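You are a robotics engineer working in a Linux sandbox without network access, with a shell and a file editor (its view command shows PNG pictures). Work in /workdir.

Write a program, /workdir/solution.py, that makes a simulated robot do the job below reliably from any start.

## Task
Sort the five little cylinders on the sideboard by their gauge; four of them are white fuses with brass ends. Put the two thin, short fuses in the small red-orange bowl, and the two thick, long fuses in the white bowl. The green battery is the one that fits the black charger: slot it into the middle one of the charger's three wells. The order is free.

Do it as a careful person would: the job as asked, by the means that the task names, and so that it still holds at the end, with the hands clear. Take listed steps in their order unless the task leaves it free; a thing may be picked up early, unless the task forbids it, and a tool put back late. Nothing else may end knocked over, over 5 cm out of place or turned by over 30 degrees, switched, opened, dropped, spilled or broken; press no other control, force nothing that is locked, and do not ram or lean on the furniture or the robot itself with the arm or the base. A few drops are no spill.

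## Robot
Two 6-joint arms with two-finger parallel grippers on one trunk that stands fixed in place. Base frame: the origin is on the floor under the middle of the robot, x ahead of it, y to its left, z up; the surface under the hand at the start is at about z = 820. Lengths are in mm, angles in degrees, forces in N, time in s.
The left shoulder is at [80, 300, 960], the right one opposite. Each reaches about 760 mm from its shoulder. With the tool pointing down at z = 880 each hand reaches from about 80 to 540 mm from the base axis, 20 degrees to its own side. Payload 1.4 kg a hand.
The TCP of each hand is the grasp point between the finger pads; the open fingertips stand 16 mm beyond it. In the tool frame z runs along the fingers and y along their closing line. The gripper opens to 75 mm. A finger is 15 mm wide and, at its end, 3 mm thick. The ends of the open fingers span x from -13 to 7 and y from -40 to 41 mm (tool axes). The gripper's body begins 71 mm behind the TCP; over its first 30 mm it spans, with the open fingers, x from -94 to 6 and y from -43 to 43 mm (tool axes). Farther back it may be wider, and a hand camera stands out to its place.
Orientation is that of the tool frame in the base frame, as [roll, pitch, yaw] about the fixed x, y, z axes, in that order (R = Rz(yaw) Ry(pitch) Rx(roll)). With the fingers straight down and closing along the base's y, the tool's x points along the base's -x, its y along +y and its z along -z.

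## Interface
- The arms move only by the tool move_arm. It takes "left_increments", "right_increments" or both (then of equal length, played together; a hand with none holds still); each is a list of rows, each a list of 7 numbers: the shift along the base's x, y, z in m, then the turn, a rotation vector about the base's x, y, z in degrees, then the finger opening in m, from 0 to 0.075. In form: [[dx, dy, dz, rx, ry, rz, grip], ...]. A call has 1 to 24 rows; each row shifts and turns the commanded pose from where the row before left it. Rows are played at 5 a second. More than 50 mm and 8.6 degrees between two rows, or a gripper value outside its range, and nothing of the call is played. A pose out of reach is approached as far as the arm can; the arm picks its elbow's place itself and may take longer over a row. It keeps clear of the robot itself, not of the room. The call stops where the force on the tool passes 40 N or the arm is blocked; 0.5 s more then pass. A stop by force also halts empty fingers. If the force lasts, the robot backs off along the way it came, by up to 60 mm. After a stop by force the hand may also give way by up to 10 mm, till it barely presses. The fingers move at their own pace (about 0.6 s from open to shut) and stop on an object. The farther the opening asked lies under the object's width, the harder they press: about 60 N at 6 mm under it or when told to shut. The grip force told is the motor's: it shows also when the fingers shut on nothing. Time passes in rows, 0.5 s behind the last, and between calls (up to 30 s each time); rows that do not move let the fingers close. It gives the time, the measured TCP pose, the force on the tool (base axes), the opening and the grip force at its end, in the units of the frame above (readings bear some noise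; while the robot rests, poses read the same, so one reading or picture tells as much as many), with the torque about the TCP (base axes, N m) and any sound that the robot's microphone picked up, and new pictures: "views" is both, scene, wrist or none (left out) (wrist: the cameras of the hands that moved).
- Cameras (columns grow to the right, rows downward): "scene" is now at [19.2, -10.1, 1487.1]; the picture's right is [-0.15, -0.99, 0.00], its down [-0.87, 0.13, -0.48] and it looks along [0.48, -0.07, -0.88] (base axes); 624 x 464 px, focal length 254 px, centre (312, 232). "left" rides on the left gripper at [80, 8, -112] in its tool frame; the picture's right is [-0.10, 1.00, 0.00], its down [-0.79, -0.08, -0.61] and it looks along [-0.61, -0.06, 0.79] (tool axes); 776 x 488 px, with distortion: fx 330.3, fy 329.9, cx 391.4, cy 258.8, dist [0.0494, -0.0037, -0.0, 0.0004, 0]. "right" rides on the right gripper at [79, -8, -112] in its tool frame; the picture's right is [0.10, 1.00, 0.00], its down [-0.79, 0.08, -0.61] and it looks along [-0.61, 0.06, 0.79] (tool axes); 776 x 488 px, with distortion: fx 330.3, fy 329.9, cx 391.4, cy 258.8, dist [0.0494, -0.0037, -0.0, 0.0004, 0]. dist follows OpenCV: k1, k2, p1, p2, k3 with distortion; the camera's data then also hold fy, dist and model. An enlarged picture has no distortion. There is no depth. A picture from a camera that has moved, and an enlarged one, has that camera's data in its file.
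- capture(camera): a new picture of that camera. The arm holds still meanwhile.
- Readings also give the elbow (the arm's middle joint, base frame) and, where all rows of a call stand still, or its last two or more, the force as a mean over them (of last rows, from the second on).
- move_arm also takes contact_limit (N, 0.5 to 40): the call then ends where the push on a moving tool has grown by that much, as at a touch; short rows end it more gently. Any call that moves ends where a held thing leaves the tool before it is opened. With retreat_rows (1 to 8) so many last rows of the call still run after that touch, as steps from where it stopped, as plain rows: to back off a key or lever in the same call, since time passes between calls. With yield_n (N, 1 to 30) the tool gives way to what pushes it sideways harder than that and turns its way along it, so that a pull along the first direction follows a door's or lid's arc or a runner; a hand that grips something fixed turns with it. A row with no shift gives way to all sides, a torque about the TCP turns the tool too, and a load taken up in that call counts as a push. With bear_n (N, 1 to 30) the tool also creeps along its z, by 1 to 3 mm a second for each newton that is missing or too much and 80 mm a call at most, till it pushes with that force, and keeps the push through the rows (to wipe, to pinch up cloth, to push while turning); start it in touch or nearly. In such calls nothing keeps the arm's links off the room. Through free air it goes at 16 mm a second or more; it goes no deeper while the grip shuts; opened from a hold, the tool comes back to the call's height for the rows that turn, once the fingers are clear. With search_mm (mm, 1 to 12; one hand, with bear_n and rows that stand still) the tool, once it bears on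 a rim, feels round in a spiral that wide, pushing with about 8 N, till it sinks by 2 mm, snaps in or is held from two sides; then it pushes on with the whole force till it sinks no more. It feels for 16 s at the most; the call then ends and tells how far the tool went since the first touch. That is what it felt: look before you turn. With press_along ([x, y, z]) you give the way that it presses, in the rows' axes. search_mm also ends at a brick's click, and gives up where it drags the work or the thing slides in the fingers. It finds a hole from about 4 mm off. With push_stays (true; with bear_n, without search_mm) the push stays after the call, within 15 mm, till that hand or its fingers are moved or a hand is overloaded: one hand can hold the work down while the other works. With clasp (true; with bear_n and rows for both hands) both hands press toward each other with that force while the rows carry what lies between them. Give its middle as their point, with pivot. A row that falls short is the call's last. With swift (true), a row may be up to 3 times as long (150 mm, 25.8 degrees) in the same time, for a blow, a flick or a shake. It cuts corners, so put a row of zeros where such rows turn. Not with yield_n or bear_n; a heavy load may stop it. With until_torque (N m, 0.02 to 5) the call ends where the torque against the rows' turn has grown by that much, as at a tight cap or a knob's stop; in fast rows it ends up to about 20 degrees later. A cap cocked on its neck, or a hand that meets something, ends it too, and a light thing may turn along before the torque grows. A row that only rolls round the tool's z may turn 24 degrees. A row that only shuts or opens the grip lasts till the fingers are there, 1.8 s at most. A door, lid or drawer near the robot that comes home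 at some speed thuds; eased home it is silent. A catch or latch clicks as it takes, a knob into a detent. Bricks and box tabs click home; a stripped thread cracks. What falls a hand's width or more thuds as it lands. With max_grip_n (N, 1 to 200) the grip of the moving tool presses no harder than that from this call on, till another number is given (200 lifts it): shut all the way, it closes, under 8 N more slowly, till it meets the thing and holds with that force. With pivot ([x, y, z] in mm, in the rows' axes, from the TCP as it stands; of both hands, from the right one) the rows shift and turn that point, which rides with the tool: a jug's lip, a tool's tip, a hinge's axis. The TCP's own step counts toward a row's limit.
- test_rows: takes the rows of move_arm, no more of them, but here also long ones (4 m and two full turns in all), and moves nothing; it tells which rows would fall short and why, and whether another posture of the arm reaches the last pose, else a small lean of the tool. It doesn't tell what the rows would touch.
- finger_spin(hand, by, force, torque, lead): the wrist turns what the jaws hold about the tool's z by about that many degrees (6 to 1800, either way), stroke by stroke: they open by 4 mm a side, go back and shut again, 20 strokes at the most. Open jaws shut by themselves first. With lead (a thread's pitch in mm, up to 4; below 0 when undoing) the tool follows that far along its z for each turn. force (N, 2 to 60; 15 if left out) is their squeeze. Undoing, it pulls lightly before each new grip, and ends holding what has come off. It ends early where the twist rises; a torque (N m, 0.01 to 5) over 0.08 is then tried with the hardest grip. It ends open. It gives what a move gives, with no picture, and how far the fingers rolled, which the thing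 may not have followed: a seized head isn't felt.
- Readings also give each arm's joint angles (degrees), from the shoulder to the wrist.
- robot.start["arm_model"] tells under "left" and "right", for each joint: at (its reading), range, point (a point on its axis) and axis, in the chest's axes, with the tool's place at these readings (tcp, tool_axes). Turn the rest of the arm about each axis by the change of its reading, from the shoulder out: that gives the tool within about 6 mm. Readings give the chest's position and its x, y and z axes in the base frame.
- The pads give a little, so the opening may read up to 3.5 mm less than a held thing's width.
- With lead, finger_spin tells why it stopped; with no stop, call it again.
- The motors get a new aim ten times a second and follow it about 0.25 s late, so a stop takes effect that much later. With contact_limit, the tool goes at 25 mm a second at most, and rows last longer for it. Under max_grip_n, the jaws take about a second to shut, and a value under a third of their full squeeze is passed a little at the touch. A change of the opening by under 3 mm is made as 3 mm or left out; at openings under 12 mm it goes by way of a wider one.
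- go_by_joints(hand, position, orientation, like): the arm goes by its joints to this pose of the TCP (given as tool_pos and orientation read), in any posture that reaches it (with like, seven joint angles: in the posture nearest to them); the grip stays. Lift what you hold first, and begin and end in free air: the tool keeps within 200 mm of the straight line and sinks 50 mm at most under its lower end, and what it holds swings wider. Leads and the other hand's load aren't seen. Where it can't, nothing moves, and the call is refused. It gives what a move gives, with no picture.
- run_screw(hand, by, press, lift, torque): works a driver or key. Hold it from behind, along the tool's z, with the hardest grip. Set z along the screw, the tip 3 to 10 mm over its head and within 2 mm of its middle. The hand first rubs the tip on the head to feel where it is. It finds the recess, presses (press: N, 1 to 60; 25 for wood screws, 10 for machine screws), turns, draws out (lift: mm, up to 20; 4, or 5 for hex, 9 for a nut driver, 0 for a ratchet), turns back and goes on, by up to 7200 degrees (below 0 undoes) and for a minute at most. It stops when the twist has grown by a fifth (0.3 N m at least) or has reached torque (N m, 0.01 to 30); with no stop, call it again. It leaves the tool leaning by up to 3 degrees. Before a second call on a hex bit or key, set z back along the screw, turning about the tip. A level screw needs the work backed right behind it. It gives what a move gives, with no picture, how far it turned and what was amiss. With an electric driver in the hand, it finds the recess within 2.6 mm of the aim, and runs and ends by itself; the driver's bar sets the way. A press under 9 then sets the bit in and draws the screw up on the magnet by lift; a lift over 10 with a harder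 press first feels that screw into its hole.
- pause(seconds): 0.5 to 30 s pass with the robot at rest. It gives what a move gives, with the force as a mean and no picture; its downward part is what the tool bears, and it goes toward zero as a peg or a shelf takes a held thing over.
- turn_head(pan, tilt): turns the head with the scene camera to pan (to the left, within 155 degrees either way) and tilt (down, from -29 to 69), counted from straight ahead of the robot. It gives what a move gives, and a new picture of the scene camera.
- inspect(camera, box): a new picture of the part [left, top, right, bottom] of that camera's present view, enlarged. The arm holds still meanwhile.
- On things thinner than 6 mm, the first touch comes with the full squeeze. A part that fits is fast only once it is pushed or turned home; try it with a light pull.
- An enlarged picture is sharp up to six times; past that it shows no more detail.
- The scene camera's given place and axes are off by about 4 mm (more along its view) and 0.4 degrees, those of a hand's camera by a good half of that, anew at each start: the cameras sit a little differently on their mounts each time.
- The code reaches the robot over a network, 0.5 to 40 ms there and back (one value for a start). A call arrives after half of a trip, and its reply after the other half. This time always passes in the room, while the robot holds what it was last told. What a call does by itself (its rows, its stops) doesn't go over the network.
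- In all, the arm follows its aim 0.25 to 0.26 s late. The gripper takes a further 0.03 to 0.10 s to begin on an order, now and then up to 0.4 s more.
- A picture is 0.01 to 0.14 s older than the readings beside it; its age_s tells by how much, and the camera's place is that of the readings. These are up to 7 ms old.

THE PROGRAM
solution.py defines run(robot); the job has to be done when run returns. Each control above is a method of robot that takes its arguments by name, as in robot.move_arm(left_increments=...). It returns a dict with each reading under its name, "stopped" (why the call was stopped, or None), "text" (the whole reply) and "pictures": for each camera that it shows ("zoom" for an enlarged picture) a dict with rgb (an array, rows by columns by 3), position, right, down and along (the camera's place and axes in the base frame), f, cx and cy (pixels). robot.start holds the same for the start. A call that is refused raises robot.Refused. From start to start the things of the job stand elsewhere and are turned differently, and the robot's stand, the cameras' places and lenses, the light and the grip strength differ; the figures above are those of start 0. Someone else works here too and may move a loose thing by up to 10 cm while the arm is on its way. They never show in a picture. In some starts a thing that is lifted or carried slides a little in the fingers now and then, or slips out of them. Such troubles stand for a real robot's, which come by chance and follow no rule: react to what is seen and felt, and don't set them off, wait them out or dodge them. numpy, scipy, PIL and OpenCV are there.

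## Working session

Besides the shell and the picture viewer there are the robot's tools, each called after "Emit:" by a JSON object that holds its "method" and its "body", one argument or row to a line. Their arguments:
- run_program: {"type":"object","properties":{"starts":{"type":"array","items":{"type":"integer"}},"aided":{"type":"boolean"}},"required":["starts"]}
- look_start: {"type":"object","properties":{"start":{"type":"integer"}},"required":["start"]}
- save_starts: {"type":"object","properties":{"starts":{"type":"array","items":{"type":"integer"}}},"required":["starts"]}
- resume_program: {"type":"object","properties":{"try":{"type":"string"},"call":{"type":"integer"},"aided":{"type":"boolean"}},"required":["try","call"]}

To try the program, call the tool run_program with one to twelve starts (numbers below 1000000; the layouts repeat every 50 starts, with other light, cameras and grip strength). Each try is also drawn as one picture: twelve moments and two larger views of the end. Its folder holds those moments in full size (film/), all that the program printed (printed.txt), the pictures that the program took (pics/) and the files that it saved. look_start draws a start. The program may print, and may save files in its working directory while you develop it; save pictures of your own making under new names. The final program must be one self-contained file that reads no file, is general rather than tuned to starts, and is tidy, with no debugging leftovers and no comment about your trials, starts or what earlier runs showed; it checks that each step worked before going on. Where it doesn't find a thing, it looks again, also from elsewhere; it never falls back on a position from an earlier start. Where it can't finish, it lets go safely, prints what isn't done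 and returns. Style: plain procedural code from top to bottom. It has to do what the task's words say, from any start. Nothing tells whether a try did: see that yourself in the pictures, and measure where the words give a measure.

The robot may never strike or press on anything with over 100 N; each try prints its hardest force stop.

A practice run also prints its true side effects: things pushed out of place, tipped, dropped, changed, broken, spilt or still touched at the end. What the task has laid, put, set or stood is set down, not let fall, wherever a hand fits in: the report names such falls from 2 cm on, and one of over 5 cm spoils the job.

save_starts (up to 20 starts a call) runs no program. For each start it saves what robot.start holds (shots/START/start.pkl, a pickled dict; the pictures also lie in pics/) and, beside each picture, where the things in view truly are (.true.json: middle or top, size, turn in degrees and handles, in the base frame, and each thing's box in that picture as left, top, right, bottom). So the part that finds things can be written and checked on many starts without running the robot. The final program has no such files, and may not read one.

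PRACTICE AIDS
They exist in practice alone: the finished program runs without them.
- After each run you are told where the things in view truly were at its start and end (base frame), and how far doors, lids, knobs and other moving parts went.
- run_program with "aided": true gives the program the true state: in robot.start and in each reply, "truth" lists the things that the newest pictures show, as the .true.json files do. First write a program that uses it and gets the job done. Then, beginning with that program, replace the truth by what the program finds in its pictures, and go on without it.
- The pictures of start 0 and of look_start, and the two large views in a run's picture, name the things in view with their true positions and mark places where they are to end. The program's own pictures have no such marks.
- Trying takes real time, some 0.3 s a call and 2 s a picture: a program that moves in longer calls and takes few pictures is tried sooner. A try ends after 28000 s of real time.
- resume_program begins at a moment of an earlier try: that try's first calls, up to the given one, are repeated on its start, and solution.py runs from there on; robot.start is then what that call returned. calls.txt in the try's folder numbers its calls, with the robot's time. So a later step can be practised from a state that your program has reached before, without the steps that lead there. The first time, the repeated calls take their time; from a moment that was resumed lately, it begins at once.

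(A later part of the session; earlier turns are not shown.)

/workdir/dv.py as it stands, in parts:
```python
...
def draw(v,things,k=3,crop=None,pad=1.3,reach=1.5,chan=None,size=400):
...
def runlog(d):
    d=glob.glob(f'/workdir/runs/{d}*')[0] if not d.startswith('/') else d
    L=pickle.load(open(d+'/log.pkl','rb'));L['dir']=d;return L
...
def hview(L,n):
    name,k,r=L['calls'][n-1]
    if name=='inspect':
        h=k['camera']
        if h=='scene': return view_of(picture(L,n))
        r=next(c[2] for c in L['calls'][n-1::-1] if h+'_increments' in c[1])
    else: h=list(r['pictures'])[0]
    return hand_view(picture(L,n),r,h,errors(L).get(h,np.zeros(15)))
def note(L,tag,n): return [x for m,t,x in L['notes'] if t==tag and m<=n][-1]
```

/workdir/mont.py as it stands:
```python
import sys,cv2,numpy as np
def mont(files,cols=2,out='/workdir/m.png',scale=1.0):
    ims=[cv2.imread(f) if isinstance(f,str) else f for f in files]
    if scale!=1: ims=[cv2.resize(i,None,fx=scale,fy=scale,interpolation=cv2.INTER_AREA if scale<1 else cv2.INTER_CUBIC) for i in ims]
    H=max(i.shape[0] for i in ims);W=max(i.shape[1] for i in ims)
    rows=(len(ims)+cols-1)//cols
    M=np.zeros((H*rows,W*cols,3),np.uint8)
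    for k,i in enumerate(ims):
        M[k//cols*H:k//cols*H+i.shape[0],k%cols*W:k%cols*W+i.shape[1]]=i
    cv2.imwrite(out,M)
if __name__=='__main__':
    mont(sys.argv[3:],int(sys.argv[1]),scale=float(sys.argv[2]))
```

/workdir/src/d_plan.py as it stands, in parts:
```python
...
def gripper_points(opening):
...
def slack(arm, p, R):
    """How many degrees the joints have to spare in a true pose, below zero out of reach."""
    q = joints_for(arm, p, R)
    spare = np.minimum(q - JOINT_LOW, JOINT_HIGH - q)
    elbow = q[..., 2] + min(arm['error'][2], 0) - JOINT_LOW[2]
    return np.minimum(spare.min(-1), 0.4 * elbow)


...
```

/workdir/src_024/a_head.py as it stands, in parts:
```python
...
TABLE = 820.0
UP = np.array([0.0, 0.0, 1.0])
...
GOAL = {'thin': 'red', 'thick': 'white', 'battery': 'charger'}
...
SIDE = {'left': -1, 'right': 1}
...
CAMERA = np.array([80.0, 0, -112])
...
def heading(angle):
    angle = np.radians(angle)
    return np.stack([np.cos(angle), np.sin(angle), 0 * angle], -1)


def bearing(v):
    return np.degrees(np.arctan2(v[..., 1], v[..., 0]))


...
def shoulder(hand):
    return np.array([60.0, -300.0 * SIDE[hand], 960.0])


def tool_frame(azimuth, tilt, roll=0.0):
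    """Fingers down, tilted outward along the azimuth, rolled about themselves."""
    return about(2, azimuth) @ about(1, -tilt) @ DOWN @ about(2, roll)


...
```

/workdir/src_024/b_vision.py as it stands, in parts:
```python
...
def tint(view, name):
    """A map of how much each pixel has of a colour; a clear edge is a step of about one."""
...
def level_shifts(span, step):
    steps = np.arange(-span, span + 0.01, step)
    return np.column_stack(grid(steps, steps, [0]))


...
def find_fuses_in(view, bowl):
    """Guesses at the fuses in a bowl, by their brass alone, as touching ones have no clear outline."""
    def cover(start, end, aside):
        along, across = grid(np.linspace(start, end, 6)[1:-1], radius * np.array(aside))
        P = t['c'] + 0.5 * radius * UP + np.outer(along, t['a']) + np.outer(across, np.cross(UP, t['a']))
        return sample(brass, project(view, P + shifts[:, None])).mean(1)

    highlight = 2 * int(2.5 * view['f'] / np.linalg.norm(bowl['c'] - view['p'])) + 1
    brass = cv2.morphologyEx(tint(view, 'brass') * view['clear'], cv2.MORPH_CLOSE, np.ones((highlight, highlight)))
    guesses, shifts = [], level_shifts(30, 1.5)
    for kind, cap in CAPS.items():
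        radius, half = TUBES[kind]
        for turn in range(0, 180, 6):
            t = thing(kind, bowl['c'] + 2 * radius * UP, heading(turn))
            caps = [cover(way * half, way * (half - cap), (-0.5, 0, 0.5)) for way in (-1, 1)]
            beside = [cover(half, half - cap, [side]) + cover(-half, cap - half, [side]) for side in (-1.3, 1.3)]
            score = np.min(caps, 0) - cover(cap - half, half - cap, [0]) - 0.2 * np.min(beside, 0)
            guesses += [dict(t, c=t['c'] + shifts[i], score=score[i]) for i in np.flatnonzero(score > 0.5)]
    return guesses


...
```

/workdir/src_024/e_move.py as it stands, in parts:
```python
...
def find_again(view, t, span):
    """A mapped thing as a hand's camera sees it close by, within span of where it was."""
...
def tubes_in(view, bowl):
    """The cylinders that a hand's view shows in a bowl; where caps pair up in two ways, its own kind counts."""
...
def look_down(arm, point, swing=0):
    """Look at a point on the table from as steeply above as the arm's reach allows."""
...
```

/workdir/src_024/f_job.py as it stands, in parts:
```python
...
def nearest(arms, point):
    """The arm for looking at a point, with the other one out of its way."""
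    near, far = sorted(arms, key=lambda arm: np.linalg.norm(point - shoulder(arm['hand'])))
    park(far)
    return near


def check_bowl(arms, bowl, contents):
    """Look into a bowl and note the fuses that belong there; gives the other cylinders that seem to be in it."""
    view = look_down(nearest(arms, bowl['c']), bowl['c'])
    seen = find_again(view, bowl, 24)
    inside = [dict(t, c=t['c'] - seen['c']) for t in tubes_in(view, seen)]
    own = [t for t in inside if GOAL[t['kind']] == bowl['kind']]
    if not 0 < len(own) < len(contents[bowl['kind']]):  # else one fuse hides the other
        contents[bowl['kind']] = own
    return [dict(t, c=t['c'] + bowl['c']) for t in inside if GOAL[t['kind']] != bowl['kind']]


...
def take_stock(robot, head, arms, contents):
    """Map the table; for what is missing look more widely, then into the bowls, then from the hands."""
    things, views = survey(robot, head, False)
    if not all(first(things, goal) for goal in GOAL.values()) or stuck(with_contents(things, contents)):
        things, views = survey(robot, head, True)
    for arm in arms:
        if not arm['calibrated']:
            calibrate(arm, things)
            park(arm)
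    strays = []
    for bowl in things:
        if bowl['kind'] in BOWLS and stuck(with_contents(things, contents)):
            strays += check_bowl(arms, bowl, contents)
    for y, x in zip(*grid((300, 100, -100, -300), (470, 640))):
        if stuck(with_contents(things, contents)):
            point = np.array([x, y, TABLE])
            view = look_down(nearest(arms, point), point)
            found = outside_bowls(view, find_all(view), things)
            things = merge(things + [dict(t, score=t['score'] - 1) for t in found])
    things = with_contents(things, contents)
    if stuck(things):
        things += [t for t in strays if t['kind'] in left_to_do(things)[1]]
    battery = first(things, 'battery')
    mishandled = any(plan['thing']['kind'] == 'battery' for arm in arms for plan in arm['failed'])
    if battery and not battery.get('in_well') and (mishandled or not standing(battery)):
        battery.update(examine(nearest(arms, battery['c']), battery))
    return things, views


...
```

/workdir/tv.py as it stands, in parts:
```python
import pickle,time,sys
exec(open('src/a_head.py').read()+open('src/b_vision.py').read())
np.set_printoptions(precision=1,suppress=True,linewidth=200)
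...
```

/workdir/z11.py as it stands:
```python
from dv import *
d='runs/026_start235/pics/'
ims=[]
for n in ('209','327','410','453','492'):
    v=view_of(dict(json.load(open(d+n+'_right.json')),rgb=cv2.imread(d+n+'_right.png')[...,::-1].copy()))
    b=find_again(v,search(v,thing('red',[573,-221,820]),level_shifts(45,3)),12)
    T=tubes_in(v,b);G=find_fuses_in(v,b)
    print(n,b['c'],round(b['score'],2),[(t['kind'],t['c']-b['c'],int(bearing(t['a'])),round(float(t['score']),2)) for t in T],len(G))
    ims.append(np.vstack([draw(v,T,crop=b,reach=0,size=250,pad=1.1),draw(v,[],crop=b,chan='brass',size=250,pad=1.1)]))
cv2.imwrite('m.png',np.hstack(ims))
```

View /workdir/m.png

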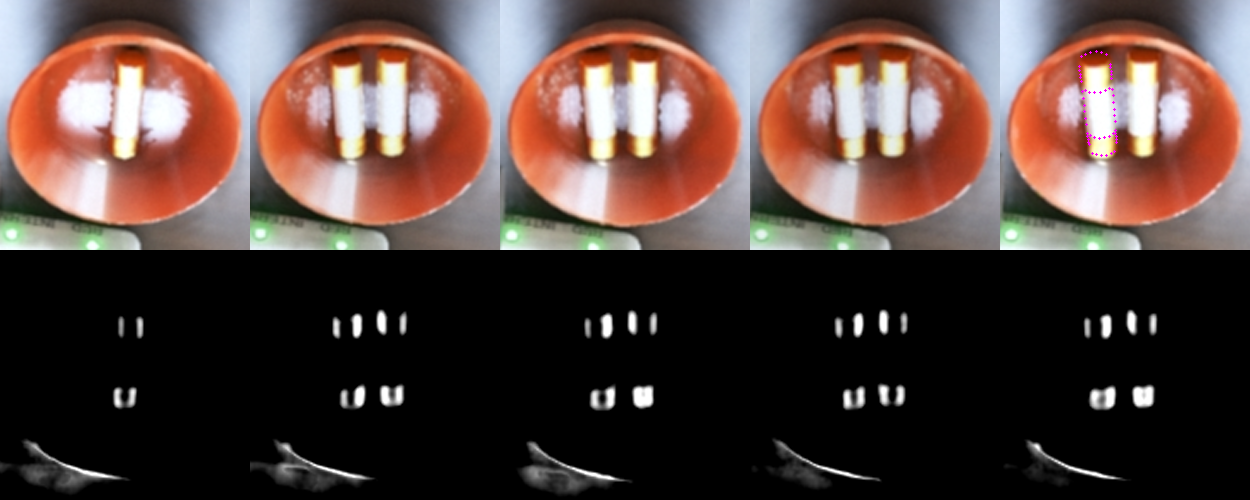

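```bash
cd /workdir && python3 - <<'E'
s=open('src/f_job.py').read()
old=s[s.index("def check_bowl("):s.index("    if not 0 < len(own) <")]
new='''def check_bowl(arms, bowl, contents, expected):
    """Look into a bowl and note the fuses that belong there; gives the other cylinders that seem to be in it."""
    arm, own = nearest(arms, bowl['c']), []
    for swing in (0, -35, 35):  # glare can hide a fuse from one side
        view = look_down(arm, bowl['c'], swing * SIDE[arm['hand']])
        seen = find_again(view, bowl, 24)
        inside = [dict(t, c=t['c'] - seen['c']) for t in tubes_in(view, seen)]
        own = max(own, [t for t in inside if GOAL[t['kind']] == bowl['kind']], key=len)
        if len(own) >= expected:
            break
'''
s=s.replace(old,new)
s=s.replace("        check_bowl(arms, bowl, contents)\n","        check_bowl(arms, bowl, contents, len(laid))\n")
s=s.replace("strays += check_bowl(arms, bowl, contents)","strays += check_bowl(arms, bowl, contents, 2)")
open('src/f_job.py','w').write(s)
E
diff src_024/f_job.py src/f_job.py; ./mk.sh
cat > z12.py <<'E'
from dv import *
# reach and room of the swung looks for bowl places over the whole range
for hand,ys in (('right',(-130,-220,-320,-410,-480)),('left',(130,220,320,410,480))):
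  for x in (380,500,620,700):
    row=[]
    for y in ys:
      for swing in (-35,35):
        arm={'hand':hand,'error':np.zeros(15)};point=np.array([x,y,TABLE])
        outward = bearing(point - shoulder(hand)) + swing*SIDE[hand]
        for tilt in range(-10, 41, 5):
            R = tool_frame(outward, tilt)
            p = point + 240 * (UP - np.tan(np.radians(tilt + 22)) * heading(outward)) - R @ CAMERA
            if slack(arm, p, R) > 4: break
        P=p+gripper_points(75)@R.T
        row.append('%d/%d/%d/%d'%(tilt,slack(arm,p,R),P[:,2].min()-TABLE,np.abs(P[:,1]).max()-abs(y)))
    print(hand,x,' '.join(row))
E
python3 z12.py
```

```text
209c209
< def check_bowl(arms, bowl, contents):
---
> def check_bowl(arms, bowl, contents, expected):
211,214c211,218
<     view = look_down(nearest(arms, bowl['c']), bowl['c'])
<     seen = find_again(view, bowl, 24)
<     inside = [dict(t, c=t['c'] - seen['c']) for t in tubes_in(view, seen)]
<     own = [t for t in inside if GOAL[t['kind']] == bowl['kind']]
---
>     arm, own = nearest(arms, bowl['c']), []
>     for swing in (0, -35, 35):  # glare can hide a fuse from one side
>         view = look_down(arm, bowl['c'], swing * SIDE[arm['hand']])
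>         seen = find_again(view, bowl, 24)
>         inside = [dict(t, c=t['c'] - seen['c']) for t in tubes_in(view, seen)]
>         own = max(own, [t for t in inside if GOAL[t['kind']] == bowl['kind']], key=len)
>         if len(own) >= expected:
>             break
233c237
<         check_bowl(arms, bowl, contents)
---
>         check_bowl(arms, bowl, contents, len(laid))
272c276
<             strays += check_bowl(arms, bowl, contents)
---
>             strays += check_bowl(arms, bowl, contents, 2)
1684 solution.py
right 380 -5/6/105/73 -5/6/105/94 -10/5/100/98 -10/5/100/68 -10/6/100/119 -10/6/100/55 -10/4/100/128 -10/4/100/56 -5/6/105/113 -5/6/105/62
right 500 10/8/126/67 10/8/126/157 5/5/118/79 5/5/118/118 5/6/118/83 5/6/118/96 5/4/118/82 5/4/118/74 10/7/126/58 10/7/126/76
right 620 25/10/154/34 25/10/154/239 25/14/154/19 25/14/154/212 20/5/144/28 20/5/144/151 25/13/154/-13 25/13/154/135 25/9/154/-24 25/9/154/111
right 700 35/10/177/-9 35/10/177/321 35/14/177/-37 35/14/177/285 30/4/165/-28 30/4/165/203 35/13/177/-95 35/13/177/190 35/10/177/-114 35/10/177/153
left 380 -5/6/105/73 -5/6/105/94 -10/5/100/98 -10/5/100/68 -10/6/100/119 -10/6/100/55 -10/4/100/128 -10/4/100/56 -5/6/105/113 -5/6/105/62
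left 500 10/8/126/67 10/8/126/157 5/5/118/79 5/5/118/118 5/6/118/83 5/6/118/96 5/4/118/82 5/4/118/74 10/7/126/58 10/7/126/76
left 620 25/10/154/34 25/10/154/239 25/14/154/19 25/14/154/212 20/5/144/28 20/5/144/151 25/13/154/-13 25/13/154/135 25/9/154/-24 25/9/154/111
left 700 35/10/177/-9 35/10/177/321 35/14/177/-37 35/14/177/285 30/4/165/-28 30/4/165/203 35/13/177/-95 35/13/177/190 35/10/177/-114 35/10/177/153
```

```bash
cd /workdir && sed -i "s/    for swing in (0, -35, 35):  # glare can hide a fuse from one side/    for swing in (0, 25, 50):  # glare can hide a fuse from one side/; s/view = look_down(arm, bowl\['c'\], swing \* SIDE\[arm\['hand'\]\])/view = look_down(arm, bowl['c'], -swing * SIDE[arm['hand']])/" src/f_job.py && sed -n 209,222p src/f_job.py && sed -i 's/for swing in (-35,35)/for swing in (-25,-50)/' z12.py && python3 z12.py | head -4 && ./mk.sh
```

```text
def check_bowl(arms, bowl, contents, expected):
    """Look into a bowl and note the fuses that belong there; gives the other cylinders that seem to be in it."""
    arm, own = nearest(arms, bowl['c']), []
    for swing in (0, 25, 50):  # glare can hide a fuse from one side
        view = look_down(arm, bowl['c'], -swing * SIDE[arm['hand']])
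        seen = find_again(view, bowl, 24)
        inside = [dict(t, c=t['c'] - seen['c']) for t in tubes_in(view, seen)]
        own = max(own, [t for t in inside if GOAL[t['kind']] == bowl['kind']], key=len)
        if len(own) >= expected:
            break
    if not 0 < len(own) < len(contents[bowl['kind']]):  # else one fuse hides the other
        contents[bowl['kind']] = own
    return [dict(t, c=t['c'] + bowl['c']) for t in inside if GOAL[t['kind']] != bowl['kind']]

right 380 -5/5/105/62 -5/8/105/94 -5/9/105/79 -10/8/100/117 -10/5/100/109 -10/9/100/128 -5/8/105/111 -10/7/100/128 -5/4/105/114 -5/8/105/106
right 500 10/10/126/64 10/4/126/69 5/6/118/74 5/4/118/83 5/7/118/80 5/5/118/81 5/4/118/83 10/8/126/54 10/9/126/64 15/8/135/19
right 620 25/15/154/50 40/-26/188/22 20/10/144/49 40/-20/188/-100 20/11/144/39 40/-19/188/-187 20/9/144/29 40/-23/188/-220 25/15/154/-7 40/-25/188/-241
right 700 30/9/165/38 40/-18/188/36 30/13/165/18 40/-20/188/-94 30/14/165/-3 40/-20/188/-186 30/12/165/-23 40/-19/188/-215 30/8/165/-38 40/-18/188/-235
1684 solution.py
```

Emit:
{"method": "run_program", "body": {
  "starts": [235],
  "aided": false
}}

```text
start 235: the program ran to its end; ended at 540 s after 298 calls; force stops 0; side effects: none; picture: runs/027_start235/film.png
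truly, at the start (base frame, mm): 30 A cartridge fuse middle [546.0, -20.0, 827.0], turned 40.0 degrees; salsa bowl middle [573.0, -221.0, 842.0], turned -91.0 degrees; 30 A cartridge fuse middle [464.0, 62.0, 827.0], turned -163.0 degrees; 60 A cartridge fuse middle [564.0, -92.0, 830.0], turned 91.0 degrees; soup bowl middle [538.0, 270.0, 852.0], turned 14.0 degrees; 60 A cartridge fuse middle [423.0, 220.0, 830.0], turned -160.0 degrees; rechargeable battery middle [506.0, -88.0, 845.0], turned -88.0 degrees; charger well 2 top [650.0, 20.0, 832.0], turned -90.0 degrees; key card middle [490.0, 530.0, 821.0], turned 102.0 degrees; mosquito vaporiser middle [680.0, 240.0, 835.0], turned -90.0 degrees; sideboard top drawer middle [537.0, 417.0, 652.0], slid to 0.0 (shut 0.0, open 312.0); games drawer middle [546.0, -90.0, 713.0], slid to 0.0 (shut 0.0, open 312.0); torch switch middle [656.0, 488.0, 866.0], slid to 0.0 (shut 0.0, open 14.0); router middle [730.0, -280.0, 905.0], turned -90.0 degrees; router switch middle [727.0, -330.0, 869.0], slid to 14.0 (shut 0.0, open 14.0); dynamo torch middle [697.0, 481.0, 840.0], turned -100.0 degrees
truly, at the end (base frame, mm): 30 A cartridge fuse middle [573.0, -225.0, 834.0], turned 98.0 degrees; salsa bowl middle [573.0, -220.0, 842.0], turned -91.0 degrees; 30 A cartridge fuse middle [571.0, -206.0, 834.0], turned -81.0 degrees; 60 A cartridge fuse middle [539.0, 288.0, 845.0], turned 84.0 degrees; soup bowl middle [538.0, 270.0, 852.0], turned 14.0 degrees; 60 A cartridge fuse middle [537.0, 264.0, 839.0], turned -89.0 degrees; rechargeable battery middle [650.0, 21.0, 857.0], turned -71.0 degrees; charger well 2 top [650.0, 20.0, 832.0], turned -90.0 degrees; key card middle [490.0, 530.0, 821.0], turned 102.0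 degrees; safe key 1 middle [509.0, -576.0, 970.0], slid to -0.0 (shut 0.0, open 2.0); safe key 4 middle [509.0, -576.0, 938.0], slid to -0.0 (shut 0.0, open 2.0); safe key 7 middle [509.0, -576.0, 906.0], slid to -0.0 (shut 0.0, open 2.0); safe key 2 middle [509.0, -610.0, 970.0], slid to -0.0 (shut 0.0, open 2.0); safe key C middle [509.0, -576.0, 874.0], slid to -0.0 (shut 0.0, open 2.0); safe key 5 middle [509.0, -610.0, 938.0], slid to -0.0 (shut 0.0, open 2.0); safe key 8 middle [509.0, -610.0, 906.0], slid to -0.0 (shut 0.0, open 2.0)
truly, parts that move: sideboard top drawer slides from 0 (shut) to 312 (open) mm: 0 at the start, 0 to 0 on the way, 0 at the end; games drawer slides from 0 (shut) to 312 (open) mm: 0 at the start, 0 to 0 on the way, 0 at the end; torch switch slides from 0 (shut) to 14 (open) mm: 0 at the start, 0 to 0 on the way, 0 at the end; router switch slides from 0 (shut) to 14 (open) mm: 14 at the start, 14 to 14 on the way, 14 at the end; charger switch slides from 0 (shut) to 14 (open) mm: 0 at the start, 0 to 0 on the way, 0 at the end; safe door turns from 0 (shut) to 100 (open) degrees: 0 at the start, 0 to 0 on the way, 0 at the end; bedding drawer slides from 0 (shut) to 312 (open) mm: 0 at the start, 0 to 0 on the way, 0 at the end; vaporiser switch slides from 0 (shut) to 8 (open) mm: -0 at the start, -0 to -0 on the way, -0 at the end
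Done: both thin fuses in the red bowl.
Done: both thick fuses in the white bowl.
Done: the battery in the charger's middle well.
```

```bash
cd /workdir && grep -E "tubes_in|TROUBLE|choose|STOP" runs/027_start235/out.txt | cut -c1-190
```

```text
 42  choose {hand=left thing=<battery [500.5 -88.2 845.0] [0.00 -0.00 1.00] 0.93> p=[497.9 -85.9 863.0] opening=36.00 cost=2.54 pitch=60.00 held=<battery [13.9 -0.00 12.0] [-0.87 0.00 -0.50]
100  choose {hand=left thing=<thick [416.4 223.2 830.2] [0.34 -0.94 -0.00] 0.98> p=[416.0 224.1 837.9] opening=42.50 cost=0.00 pitch=10.00 held=<thick [0.37 0.00 7.8] [0.98 -0.00 -0.17] > pu
120  tubes_in ()
131  tubes_in (<thick [-3.0 0.00 20.5] [1.00 0.00 0.00] 1.29>)
135  choose {hand=right thing=<thin [458.4 63.4 827.0] [0.30 -0.95 -0.00] 0.76> p=[459.5 59.7 838.4] opening=36.00 cost=2.51 pitch=30.00 held=<thin [2.4 -0.00 11.7] [0.87 -0.00 -0.50] > put_
154  tubes_in ()
165  tubes_in ()
167  tubes_in ()
169  tubes_in (<thin [-3.0 7.5 14.0] [0.98 0.21 0.00] 1.01>)
173  choose {hand=right thing=<thick [560.8 -92.6 830.2] [1.00 0.02 -0.00] 0.86> p=[558.4 -92.7 838.4] opening=42.50 cost=7.26 pitch=20.00 held=<thick [0.51 -0.00 8.5] [0.94 0.00 -0.34] > re
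209  choose {hand=left thing=<thick [452.9 8.6 830.2] [0.79 -0.61 -0.00] 0.74> p=[451.5 9.6 838.2] opening=42.50 cost=2.56 pitch=15.00 held=<thick [0.42 -0.00 8.2] [0.97 -0.00 -0.26] > put_c
226  tubes_in ()
238  tubes_in (<thick [-4.5 -6.0 20.5] [0.99 0.10 0.00] 1.29> <thick [3.0 16.5 20.5] [-0.99 0.10 0.00] 1.24>)
242  choose {hand=left thing=<thin [541.9 -19.5 827.0] [-0.65 0.76 -0.00] 0.86> p=[539.0 -16.1 838.1] opening=36.00 cost=8.26 pitch=35.00 held=<thin [2.7 -0.00 11.7] [0.82 0.00 -0.57] > rela
271  choose {hand=right thing=<thin [451.9 -0.96 827.0] [0.80 0.60 -0.00] 0.63> p=[450.5 -2.0 838.3] opening=36.00 cost=2.96 pitch=15.00 held=<thin [1.3 0.00 11.3] [0.97 0.00 -0.26] > put_co
286  tubes_in (<thin [0.00 4.5 14.0] [0.98 0.21 0.00] 1.08>)
294  tubes_in (<thin [-1.5 15.0 14.0] [0.98 0.21 0.00] 1.06> <thin [0.00 1.5 14.0] [1.00 0.00 0.00] 1.04>)
```

```bash
cd /workdir && sed -i 's/for swing in (-25,-50)/for swing in (-40,-45)/' z12.py && python3 z12.py | head -4; cat > z13.py <<'E'
from dv import *
import dv
L=runlog('027_start235');ims=[]
for n,tag,x in L['notes']:
    if tag=='tubes_in' and x[0]['kind']=='red':
        v=hview(L,n);ims.append(np.vstack([draw(v,x[1],crop=x[0],reach=0,size=200,pad=1.1),draw(v,[],crop=x[0],chan='brass',size=200,pad=1.1,reach=0)]))
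cv2.imwrite('m.png',np.hstack(ims))
E
python3 z13.py
```

```text
right 380 -5/7/105/81 -5/7/105/87 -10/6/100/105 -10/7/100/111 -10/7/100/123 -10/8/100/126 -10/5/100/129 -10/6/100/129 -5/6/105/112 -5/7/105/109
right 500 10/7/126/68 10/5/126/69 5/5/118/81 5/4/118/82 5/6/118/83 5/6/118/82 10/10/126/60 10/9/126/57 10/6/126/55 10/5/126/51
right 620 30/11/165/5 40/-5/188/-12 25/9/154/11 30/6/165/-29 25/10/154/-6 30/7/165/-53 25/7/154/-22 30/5/165/-74 30/10/165/-78 40/-6/188/-225
right 700 40/0/188/-35 40/-16/188/1 40/3/188/-102 40/-17/188/-125 35/4/177/-85 40/-18/188/-165 40/2/188/-178 40/-17/188/-197 40/0/188/-201 40/-15/188/-218
```

View /workdir/m.png

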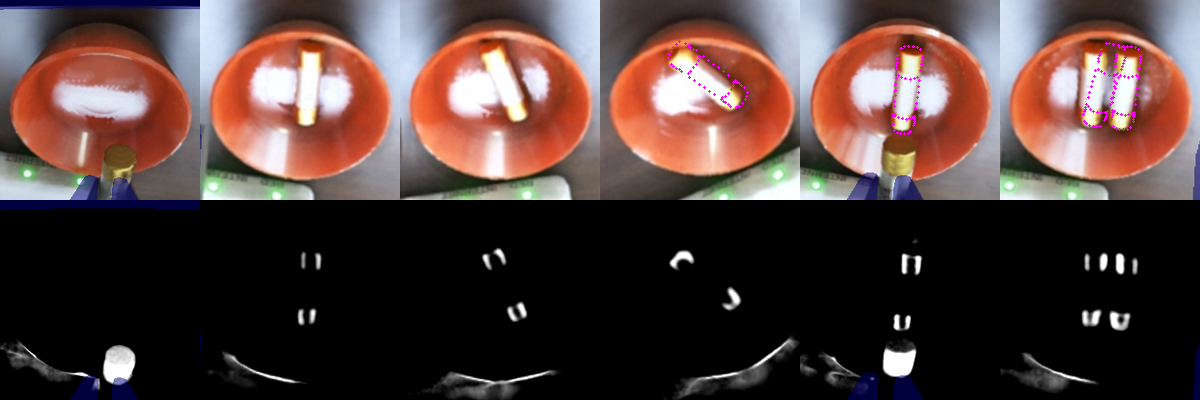

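```bash
cd /workdir && python3 - <<'E'
s=open('src/b_vision.py').read()
old=s[s.index("    highlight = 2 * int("):s.index("    guesses, shifts = [], level_shifts(30")]
new='''    highlight = np.ones([2 * int(2.5 * view['f'] / np.linalg.norm(bowl['c'] - view['p'])) + 1] * 2)
    brass = tint(view, 'brass') * view['clear']
    glare = view['rgb'][..., :2].min(-1) > 240  # it leaves only the rim of a cap coloured
    brass = cv2.morphologyEx(np.where(glare, cv2.dilate(brass, highlight), brass), cv2.MORPH_CLOSE, highlight)
'''
open('src/b_vision.py','w').write(s.replace(old,new))
s=open('src/f_job.py').read()
open('src/f_job.py','w').write(s.replace("for swing in (0, 25, 50):  # glare can hide a fuse from one side","for swing in (0, 35):"))
E
cat > z14.py <<'E'
from dv import *
cv2.setNumThreads(1)
same=0
for d in sorted(glob.glob('/workdir/runs/0*'))[int(sys.argv[1])::2]:
    if os.path.basename(d)<'016' or not os.path.exists(d+'/log.pkl'): continue
    L=runlog(d)
    for n,tag,x in L['notes']:
        if tag!='tubes_in': continue
        try: v=hview(L,n)
        except Exception as e: continue
        if L['calls'][n-1][2][list(L['calls'][n-1][2]['pictures'])[0]+'_gripper_width']<60: continue
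        new=tubes_in(v,x[0]);f=lambda T:' '.join('%s:%.2f'%(t['kind'],t['score']) for t in T)
        if sorted(t['kind'] for t in new)!=sorted(t['kind'] for t in x[1]) or '027' in d: print(os.path.basename(d),n,x[0]['kind'],'old',f(x[1]),'| new',f(new),flush=True)
        else: same+=1
print('same',same)
E
python3 z11.py; (python3 z14.py 0 > l0.txt & python3 z14.py 1 > l1.txt; wait); cat l0.txt l1.txt
```

```text
209 [ 587.3 -207.9  820.3] 0.82 [('thin', array([ 0. ,  1.5, 14. ]), 12, 1.11)] 15
327 [ 587.2 -206.6  820.4] 0.8 [('thin', array([  3. , -10.5,  14. ]), 18, 1.34), ('thin', array([-3.,  6., 14.]), 18, 1.25)] 96
410 [ 587.2 -206.7  820.2] 0.83 [('thin', array([ 4.5, -9. , 14. ]), 18, 1.33), ('thin', array([-3.,  9., 14.]), 18, 1.27)] 128
453 [ 587.8 -206.8  820.3] 0.82 [] 0
492 [ 587.3 -206.6  820.2] 0.82 [('thin', array([-3.,  9., 14.]), 18, 1.33), ('thin', array([  3. , -10.5,  14. ]), 18, 1.31)] 146
016_start59 182 red old thin:0.75 | new thin:1.49 thin:1.45
016_start59 283 red old thin:0.73 | new thin:1.49 thin:1.47
022_start104 224 white old thin:0.97 thin:0.85 thin:0.71 | new thick:1.46 thick:1.20 thin:0.68
022_start104 244 white old thin:0.97 thin:0.92 thick:0.70 | new thick:1.46 thick:1.22 thin:0.68 thin:0.57
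same 84
018_start59 225 white old thick:1.00 thin:0.74 | new thick:1.50 thick:1.45 thin:0.58 thin:0.52
021_start41 191 red old thin:0.77 | new thin:1.50 thin:1.40
022_start101 313 white old thick:0.84 | new thick:1.48 thick:1.47
022_start101 363 red old thin:0.87 | new thin:1.43 thin:1.31
022_start127 291 white old thick:0.86 | new thick:1.50 thick:1.48
023_start103 284 white old thick:1.26 | new thick:1.46 thick:1.37
023_start103 301 white old thick:1.30 thick:1.05 thick:1.04 | new thick:1.50 thick:1.41
024_start153 260 white old thick:1.43 thick:1.40 thin:0.53 | new thick:1.43 thick:1.39
027_start235 131 white old thick:1.29 | new thick:1.41
027_start235 165 red old  | new thin:1.11
027_start235 167 red old  | new thin:1.34
027_start235 169 red old thin:1.01 | new thin:1.30
027_start235 238 white old thick:1.29 thick:1.24 | new thick:1.41 thick:1.38
027_start235 294 red old thin:1.06 thin:1.04 | new thin:1.38 thin:1.26
same 86
```

```bash
cd /workdir && sed -i "s/min(-1) > 240  #/min(-1) > 220  #/" src/b_vision.py && python3 z11.py; (python3 z14.py 0 > l0.txt & python3 z14.py 1 > l1.txt; wait); cat l0.txt l1.txt | cut -c1-130
```

```text
209 [ 587.3 -207.9  820.3] 0.82 [('thin', array([ 0. ,  1.5, 14. ]), 12, 1.12)] 19
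327 [ 587.2 -206.6  820.4] 0.8 [('thin', array([  4.5, -10.5,  14. ]), 18, 1.35), ('thin', array([-4.5,  7.5, 14. ]), 18, 1.3)] 143
410 [ 587.2 -206.7  820.2] 0.83 [('thin', array([  4.5, -10.5,  14. ]), 12, 1.36), ('thin', array([-4.5,  7.5, 14. ]), 18, 1.29)] 147
453 [ 587.8 -206.8  820.3] 0.82 [('thin', array([  4.5, -10.5,  14. ]), 18, 1.33), ('thin', array([-4.5,  6. , 14. ]), 18, 1.31)] 119
492 [ 587.3 -206.6  820.2] 0.82 [('thin', array([ 4.5, -9. , 14. ]), 18, 1.37), ('thin', array([-4.5,  7.5, 14. ]), 18, 1.34)] 166
016_start59 182 red old thin:0.75 | new thin:1.49 thin:1.45
016_start59 283 red old thin:0.73 | new thin:1.50 thin:1.48
021_start44 172 red old thin:0.61 | new thin:1.13 thin:1.04
022_start104 224 white old thin:0.97 thin:0.85 thin:0.71 | new thick:1.32 thick:1.19 thin:0.63
022_start104 244 white old thin:0.97 thin:0.92 thick:0.70 | new thick:1.31 thick:1.20 thin:0.53
same 83
018_start59 225 white old thick:1.00 thin:0.74 | new thick:1.47 thick:1.40 thin:0.74 thin:0.57
021_start41 191 red old thin:0.77 | new thin:1.50 thin:1.42
022_start101 313 white old thick:0.84 | new thick:1.48 thick:1.47
022_start101 363 red old thin:0.87 | new thin:1.48 thin:1.44
022_start127 291 white old thick:0.86 | new thick:1.50 thick:1.49
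023_start103 284 white old thick:1.26 | new thick:1.46 thick:1.37
023_start103 301 white old thick:1.30 thick:1.05 thick:1.04 | new thick:1.50 thick:1.41
024_start153 260 white old thick:1.43 thick:1.40 thin:0.53 | new thick:1.43 thick:1.37
027_start235 131 white old thick:1.29 | new thick:1.41
027_start235 165 red old  | new thin:1.13
027_start235 167 red old  | new thin:1.35
027_start235 169 red old thin:1.01 | new thin:1.30
027_start235 238 white old thick:1.29 thick:1.24 | new thick:1.41 thick:1.38 thin:0.50
027_start235 294 red old thin:1.06 thin:1.04 | new thin:1.39 thin:1.27
same 86
```

```bash
cd /workdir && grep -E "tubes_in" runs/021_start44/out.txt | cut -c1-150; cat > z15.py <<'E'
from dv import *
L=runlog('021_start44');x=note(L,'tubes_in',172);v=hview(L,172);T=tubes_in(v,x[0])
cv2.imwrite('m.png',np.hstack([draw(v,[],crop=x[0],reach=0,size=250,pad=1.1),draw(v,T,crop=x[0],reach=0,size=250,pad=1.1),draw(v,[],crop=x[0],chan='brass',size=250,pad=1.1,reach=0)]))
E
python3 z15.py
```

```text
119  tubes_in ()
128  tubes_in (<thin [3.0 1.5 14.0] [1.00 0.00 0.00] 0.64>)
163  tubes_in (<thin [1.5 -1.5 14.0] [1.00 0.00 0.00] 0.74>)
172  tubes_in (<thin [3.0 13.5 14.0] [1.00 0.00 0.00] 0.61>)
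246  tubes_in ()
257  tubes_in (<thick [1.5 -1.5 20.5] [-0.95 0.31 0.00] 0.69>)
281  tubes_in ()
292  tubes_in (<thick [1.5 3.0 20.5] [-0.87 0.50 0.00] 0.81> <thick [12.0 21.0 20.5] [-0.91 0.41 0.00] 0.58>)
```

View /workdir/m.png

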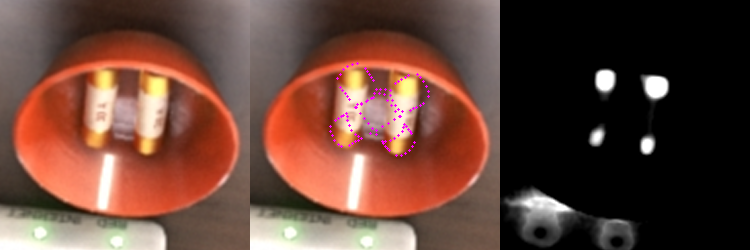

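```bash
cd /workdir && sed -i "s/    for swing in (0, 35):$/    for swing in (0, 35):  # from a second side if the first shows too few/" src/f_job.py && ./mk.sh final && cp solution.py solution_028.py && cp -r src src_028 && awk 'length>120' solution.py | wc -l && diff solution_025.py solution.py
```

```text
1612 solution.py
0
437,438c437,440
<     highlight = 2 * int(2.5 * view['f'] / np.linalg.norm(bowl['c'] - view['p'])) + 1
<     brass = cv2.morphologyEx(tint(view, 'brass') * view['clear'], cv2.MORPH_CLOSE, np.ones((highlight, highlight)))
---
>     highlight = np.ones([2 * int(2.5 * view['f'] / np.linalg.norm(bowl['c'] - view['p'])) + 1] * 2)
>     brass = tint(view, 'brass') * view['clear']
>     glare = view['rgb'][..., :2].min(-1) > 220  # it leaves only the rim of a cap coloured
>     brass = cv2.morphologyEx(np.where(glare, cv2.dilate(brass, highlight), brass), cv2.MORPH_CLOSE, highlight)
1485c1487
< def check_bowl(arms, bowl, contents):
---
> def check_bowl(arms, bowl, contents, expected):
1487,1490c1489,1496
<     view = look_down(nearest(arms, bowl['c']), bowl['c'])
<     seen = find_again(view, bowl, 24)
<     inside = [dict(t, c=t['c'] - seen['c']) for t in tubes_in(view, seen)]
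<     own = [t for t in inside if GOAL[t['kind']] == bowl['kind']]
---
>     arm, own = nearest(arms, bowl['c']), []
>     for swing in (0, 35):  # from a second side if the first shows too few
>         view = look_down(arm, bowl['c'], -swing * SIDE[arm['hand']])
>         seen = find_again(view, bowl, 24)
>         inside = [dict(t, c=t['c'] - seen['c']) for t in tubes_in(view, seen)]
>         own = max(own, [t for t in inside if GOAL[t['kind']] == bowl['kind']], key=len)
>         if len(own) >= expected:
>             break
1509c1515
<         check_bowl(arms, bowl, contents)
---
>         check_bowl(arms, bowl, contents, len(laid))
1548c1554
<             strays += check_bowl(arms, bowl, contents)
---
>             strays += check_bowl(arms, bowl, contents, 2)
```

Emit:
{"method": "run_program", "body": {
  "starts": [251,255,259,262,268,271,277,284,285,287,290,296],
  "aided": false
}}

```text
start 251: the program ran to its end; ended at 430 s after 243 calls; force stops 0; side effects: none; picture: runs/028_start251/film.png
truly, at the start (base frame, mm): 30 A cartridge fuse middle [520.0, -57.0, 827.0], turned 31.0 degrees; salsa bowl middle [547.0, -332.0, 842.0], turned -30.0 degrees; 30 A cartridge fuse middle [469.0, 91.0, 827.0], turned -157.0 degrees; 60 A cartridge fuse middle [632.0, -139.0, 830.0], turned -175.0 degrees; soup bowl middle [549.0, 256.0, 852.0], turned 24.0 degrees; 60 A cartridge fuse middle [608.0, 118.0, 830.0], turned 157.0 degrees; rechargeable battery middle [580.0, -66.0, 845.0], turned 171.0 degrees; charger well 2 top [700.0, -30.0, 832.0], turned -90.0 degrees; key card middle [540.0, 480.0, 821.0], turned 102.0 degrees; vaporiser switch middle [674.0, 190.0, 832.0], slid to -0.0 (shut 0.0, open 8.0); games drawer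 middle [596.0, -140.0, 713.0], slid to 0.0 (shut 0.0, open 312.0); sideboard top drawer middle [587.0, 367.0, 652.0], slid to 0.0 (shut 0.0, open 312.0); mosquito vaporiser middle [730.0, 190.0, 835.0], turned -90.0 degrees; charger switch middle [662.0, -50.0, 863.0], slid to 0.0 (shut 0.0, open 14.0); router middle [780.0, -330.0, 905.0], turned -90.0 degrees; dynamo torch middle [747.0, 431.0, 840.0], turned -100.0 degrees
truly, at the end (base frame, mm): 30 A cartridge fuse middle [548.0, -320.0, 834.0], turned -95.0 degrees; salsa bowl middle [547.0, -332.0, 842.0], turned -30.0 degrees; 30 A cartridge fuse middle [545.0, -343.0, 834.0], turned 90.0 degrees; 60 A cartridge fuse middle [550.0, 274.0, 844.0], turned 85.0 degrees; soup bowl middle [549.0, 256.0, 852.0], turned 24.0 degrees; 60 A cartridge fuse middle [550.0, 253.0, 839.0], turned 87.0 degrees; rechargeable battery middle [700.0, -30.0, 857.0], turned 177.0 degrees; charger well 2 top [700.0, -30.0, 832.0], turned -90.0 degrees; key card middle [540.0, 480.0, 821.0], turned 102.0 degrees; safe key 1 middle [559.0, -626.0, 970.0], slid to -0.0 (shut 0.0, open 2.0); safe key 4 middle [559.0, -626.0, 938.0], slid to -0.0 (shut 0.0, open 2.0); safe key 7 middle [559.0, -626.0, 906.0], slid to -0.0 (shut 0.0, open 2.0); safe key C middle [559.0, -626.0, 874.0], slid to -0.0 (shut 0.0, open 2.0); safe key 2 middle [559.0, -660.0, 970.0], slid to -0.0 (shut 0.0, open 2.0); safe key 5 middle [559.0, -660.0, 938.0], slid to -0.0 (shut 0.0, open 2.0); safe key 8 middle [559.0, -660.0, 906.0], slid to -0.0 (shut 0.0, open 2.0)
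truly, parts that move: vaporiser switch slides from 0 (shut) to 8 (open) mm: -0 at the start, -0 to -0 on the way, -0 at the end; games drawer slides from 0 (shut) to 312 (open) mm: 0 at the start, 0 to 0 on the way, 0 at the end; sideboard top drawer slides from 0 (shut) to 312 (open) mm: 0 at the start, 0 to 0 on the way, 0 at the end; charger switch slides from 0 (shut) to 14 (open) mm: 0 at the start, 0 to 0 on the way, 0 at the end; safe door turns from 0 (shut) to 100 (open) degrees: 0 at the start, 0 to 0 on the way, 0 at the end; bedding drawer slides from 0 (shut) to 312 (open) mm: 0 at the start, 0 to 0 on the way, 0 at the end; safe key 1 slides from 0 (shut) to 2 (open) mm: -0 at the start, -0 to -0 on the way, -0 at the end; safe key 4 slides from 0 (shut) to 2 (open) mm: -0 at the start, -0 to -0 on the way, -0 at the end
Done: both thin fuses in the red bowl.
Done: both thick fuses in the white bowl.
Done: the battery in the charger's middle well.

start 255: the program ran to its end; ended at 532 s after 297 calls; force stops 0; side effects: none; picture: runs/028_start255/film.png
truly, at the start (base frame, mm): 30 A cartridge fuse middle [514.0, -2.0, 827.0], turned 158.0 degrees; salsa bowl middle [537.0, -220.0, 842.0], turned 108.0 degrees; 30 A cartridge fuse middle [547.0, 58.0, 827.0], turned -49.0 degrees; 60 A cartridge fuse middle [678.0, -109.0, 830.0], turned 34.0 degrees; soup bowl middle [515.0, 336.0, 852.0], turned -168.0 degrees; 60 A cartridge fuse middle [496.0, 133.0, 830.0], turned 93.0 degrees; rechargeable battery middle [482.0, -111.0, 845.0], turned -115.0 degrees; charger well 2 top [700.0, 20.0, 832.0], turned -90.0 degrees; key card middle [540.0, 530.0, 821.0], turned 102.0 degrees; vaporiser switch middle [674.0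, 240.0, 832.0], slid to -0.0 (shut 0.0, open 8.0); sideboard top drawer middle [587.0, 417.0, 652.0], slid to 0.0 (shut 0.0, open 312.0); games drawer middle [596.0, -90.0, 713.0], slid to 0.0 (shut 0.0, open 312.0); mosquito vaporiser middle [730.0, 240.0, 835.0], turned -90.0 degrees; torch switch middle [706.0, 488.0, 866.0], slid to 0.0 (shut 0.0, open 14.0); router middle [780.0, -280.0, 905.0], turned -90.0 degrees; router switch middle [777.0, -330.0, 869.0], slid to 14.0 (shut 0.0, open 14.0)
truly, at the end (base frame, mm): 30 A cartridge fuse middle [533.0, -207.0, 834.0], turned -76.0 degrees; salsa bowl middle [537.0, -220.0, 842.0], turned 108.0 degrees; 30 A cartridge fuse middle [535.0, -225.0, 834.0], turned -81.0 degrees; 60 A cartridge fuse middle [507.0, 352.0, 842.0], turned 95.0 degrees; soup bowl middle [512.0, 338.0, 852.0], turned -168.0 degrees; 60 A cartridge fuse middle [513.0, 331.0, 839.0], turned 85.0 degrees; rechargeable battery middle [701.0, 21.0, 857.0], turned -96.0 degrees; charger well 2 top [700.0, 20.0, 832.0], turned -90.0 degrees; safe key 1 middle [559.0, -576.0, 970.0], slid to -0.0 (shut 0.0, open 2.0); key card middle [540.0, 530.0, 821.0], turned 102.0 degrees; safe key 4 middle [559.0, -576.0, 938.0], slid to -0.0 (shut 0.0, open 2.0); safe key 7 middle [559.0, -576.0, 906.0], slid to -0.0 (shut 0.0, open 2.0); safe key 2 middle [559.0, -610.0, 970.0], slid to -0.0 (shut 0.0, open 2.0); safe key C middle [559.0, -576.0, 874.0], slid to -0.0 (shut 0.0, open 2.0); safe key 5 middle [559.0, -610.0, 938.0], slid to -0.0 (shut 0.0, open 2.0); safe key 8 middle [559.0, -610.0, 906.0], slid to -0.0 (shut 0.0, open 2.0)
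truly, parts that move: vaporiser switch slides from 0 (shut) to 8 (open) mm: -0 at the start, -0 to -0 on the way, -0 at the end; sideboard top drawer slides from 0 (shut) to 312 (open) mm: 0 at the start, 0 to 0 on the way, 0 at the end; games drawer slides from 0 (shut) to 312 (open) mm: 0 at the start, 0 to 0 on the way, 0 at the end; torch switch slides from 0 (shut) to 14 (open) mm: 0 at the start, 0 to 0 on the way, 0 at the end; router switch slides from 0 (shut) to 14 (open) mm: 14 at the start, 14 to 14 on the way, 14 at the end; safe door turns from 0 (shut) to 100 (open) degrees: 0 at the start, 0 to 0 on the way, 0 at the end; bedding drawer slides from 0 (shut) to 312 (open) mm: 0 at the start, 0 to 0 on the way, 0 at the end; charger switch slides from 0 (shut) to 14 (open) mm: 0 at the start, 0 to 0 on the way, 0 at the end
Setback: the thin fuse is not where it was.
Done: both thin fuses in the red bowl.
Done: both thick fuses in the white bowl.
Done: the battery in the charger's middle well.

start 259: the program ran to its end; ended at 440 s after 255 calls; force stops 0; side effects: none; picture: runs/028_start259/film.png
truly, at the start (base frame, mm): 30 A cartridge fuse middle [466.0, -288.0, 827.0], turned -139.0 degrees; salsa bowl middle [553.0, -323.0, 842.0], turned -177.0 degrees; 30 A cartridge fuse middle [411.0, -43.0, 827.0], turned -164.0 degrees; 60 A cartridge fuse middle [551.0, -235.0, 830.0], turned -93.0 degrees; soup bowl middle [473.0, 226.0, 852.0], turned 43.0 degrees; 60 A cartridge fuse middle [441.0, 57.0, 830.0], turned -32.0 degrees; rechargeable battery middle [491.0, -100.0, 845.0], turned 144.0 degrees; charger well 2 top [650.0, -30.0, 832.0], turned -90.0 degrees; safe key C middle [509.0, -626.0, 874.0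], slid to -0.0 (shut 0.0, open 2.0); safe key 7 middle [509.0, -626.0, 906.0], slid to -0.0 (shut 0.0, open 2.0); safe key 4 middle [509.0, -626.0, 938.0], slid to -0.0 (shut 0.0, open 2.0); safe key 0 middle [509.0, -660.0, 874.0], slid to -0.0 (shut 0.0, open 2.0); safe key 8 middle [509.0, -660.0, 906.0], slid to -0.0 (shut 0.0, open 2.0); safe key 1 middle [509.0, -626.0, 970.0], slid to -0.0 (shut 0.0, open 2.0); safe key 5 middle [509.0, -660.0, 938.0], slid to -0.0 (shut 0.0, open 2.0); safe key 2 middle [509.0, -660.0, 970.0], slid to -0.0 (shut 0.0, open 2.0)
truly, at the end (base frame, mm): 30 A cartridge fuse middle [553.0, -340.0, 834.0], turned -90.0 degrees; salsa bowl middle [553.0, -327.0, 842.0], turned -177.0 degrees; 30 A cartridge fuse middle [554.0, -316.0, 834.0], turned 88.0 degrees; 60 A cartridge fuse middle [469.0, 212.0, 842.0], turned 74.0 degrees; soup bowl middle [473.0, 226.0, 852.0], turned 43.0 degrees; 60 A cartridge fuse middle [474.0, 232.0, 840.0], turned -106.0 degrees; rechargeable battery middle [649.0, -29.0, 857.0], turned 157.0 degrees; charger well 2 top [650.0, -30.0, 832.0], turned -90.0 degrees; key card middle [490.0, 480.0, 821.0], turned 102.0 degrees; safe key 1 middle [509.0, -626.0, 970.0], slid to -0.0 (shut 0.0, open 2.0); safe key 4 middle [509.0, -626.0, 938.0], slid to -0.0 (shut 0.0, open 2.0); safe key 7 middle [509.0, -626.0, 906.0], slid to -0.0 (shut 0.0, open 2.0); safe key C middle [509.0, -626.0, 874.0], slid to -0.0 (shut 0.0, open 2.0); safe key 2 middle [509.0, -660.0, 970.0], slid to -0.0 (shut 0.0, open 2.0); safe key 5 middle [509.0, -660.0, 938.0], slid to -0.0 (shut 0.0, open 2.0); safe key 8 middle [509.0, -660.0, 906.0], slid to -0.0 (shut 0.0, open 2.0)
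truly, parts that move: safe key C slides from 0 (shut) to 2 (open) mm: -0 at the start, -0 to -0 on the way, -0 at the end; safe key 7 slides from 0 (shut) to 2 (open) mm: -0 at the start, -0 to -0 on the way, -0 at the end; safe key 4 slides from 0 (shut) to 2 (open) mm: -0 at the start, -0 to -0 on the way, -0 at the end; safe key 0 slides from 0 (shut) to 2 (open) mm: -0 at the start, -0 to -0 on the way, -0 at the end; safe key 8 slides from 0 (shut) to 2 (open) mm: -0 at the start, -0 to -0 on the way, -0 at the end; safe key 1 slides from 0 (shut) to 2 (open) mm: -0 at the start, -0 to -0 on the way, -0 at the end; safe key 5 slides from 0 (shut) to 2 (open) mm: -0 at the start, -0 to -0 on the way, -0 at the end; safe key 2 slides from 0 (shut) to 2 (open) mm: -0 at the start, -0 to -0 on the way, -0 at the end
Done: both thin fuses in the red bowl.
Done: both thick fuses in the white bowl.
Done: the battery in the charger's middle well.

start 262: the program ran to its end; ended at 446 s after 265 calls; force stops 0; side effects: none; picture: runs/028_start262/film.png
truly, at the start (base frame, mm): 30 A cartridge fuse middle [495.0, -192.0, 827.0], turned 4.0 degrees; salsa bowl middle [581.0, -196.0, 842.0], turned -86.0 degrees; 30 A cartridge fuse middle [520.0, 34.0, 827.0], turned 14.0 degrees; 60 A cartridge fuse middle [521.0, -69.0, 830.0], turned 126.0 degrees; soup bowl middle [525.0, 327.0, 852.0], turned 76.0 degrees; 60 A cartridge fuse middle [513.0, 144.0, 830.0], turned 159.0 degrees; rechargeable battery middle [424.0, -18.0, 845.0], turned 175.0 degrees; charger well 2 top [650.0, 20.0, 832.0], turned -90.0 degrees; vaporiser switch middle [624.0, 240.0, 832.0], slid to -0.0 (shut 0.0, open 8.0); key card middle [490.0, 530.0, 821.0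], turned 102.0 degrees; mosquito vaporiser middle [680.0, 240.0, 835.0], turned -90.0 degrees; sideboard top drawer middle [537.0, 417.0, 652.0], slid to 0.0 (shut 0.0, open 312.0); safe key C middle [509.0, -576.0, 874.0], slid to -0.0 (shut 0.0, open 2.0); games drawer middle [546.0, -90.0, 713.0], slid to 0.0 (shut 0.0, open 312.0); torch switch middle [656.0, 488.0, 866.0], slid to 0.0 (shut 0.0, open 14.0); router middle [730.0, -280.0, 905.0], turned -90.0 degrees
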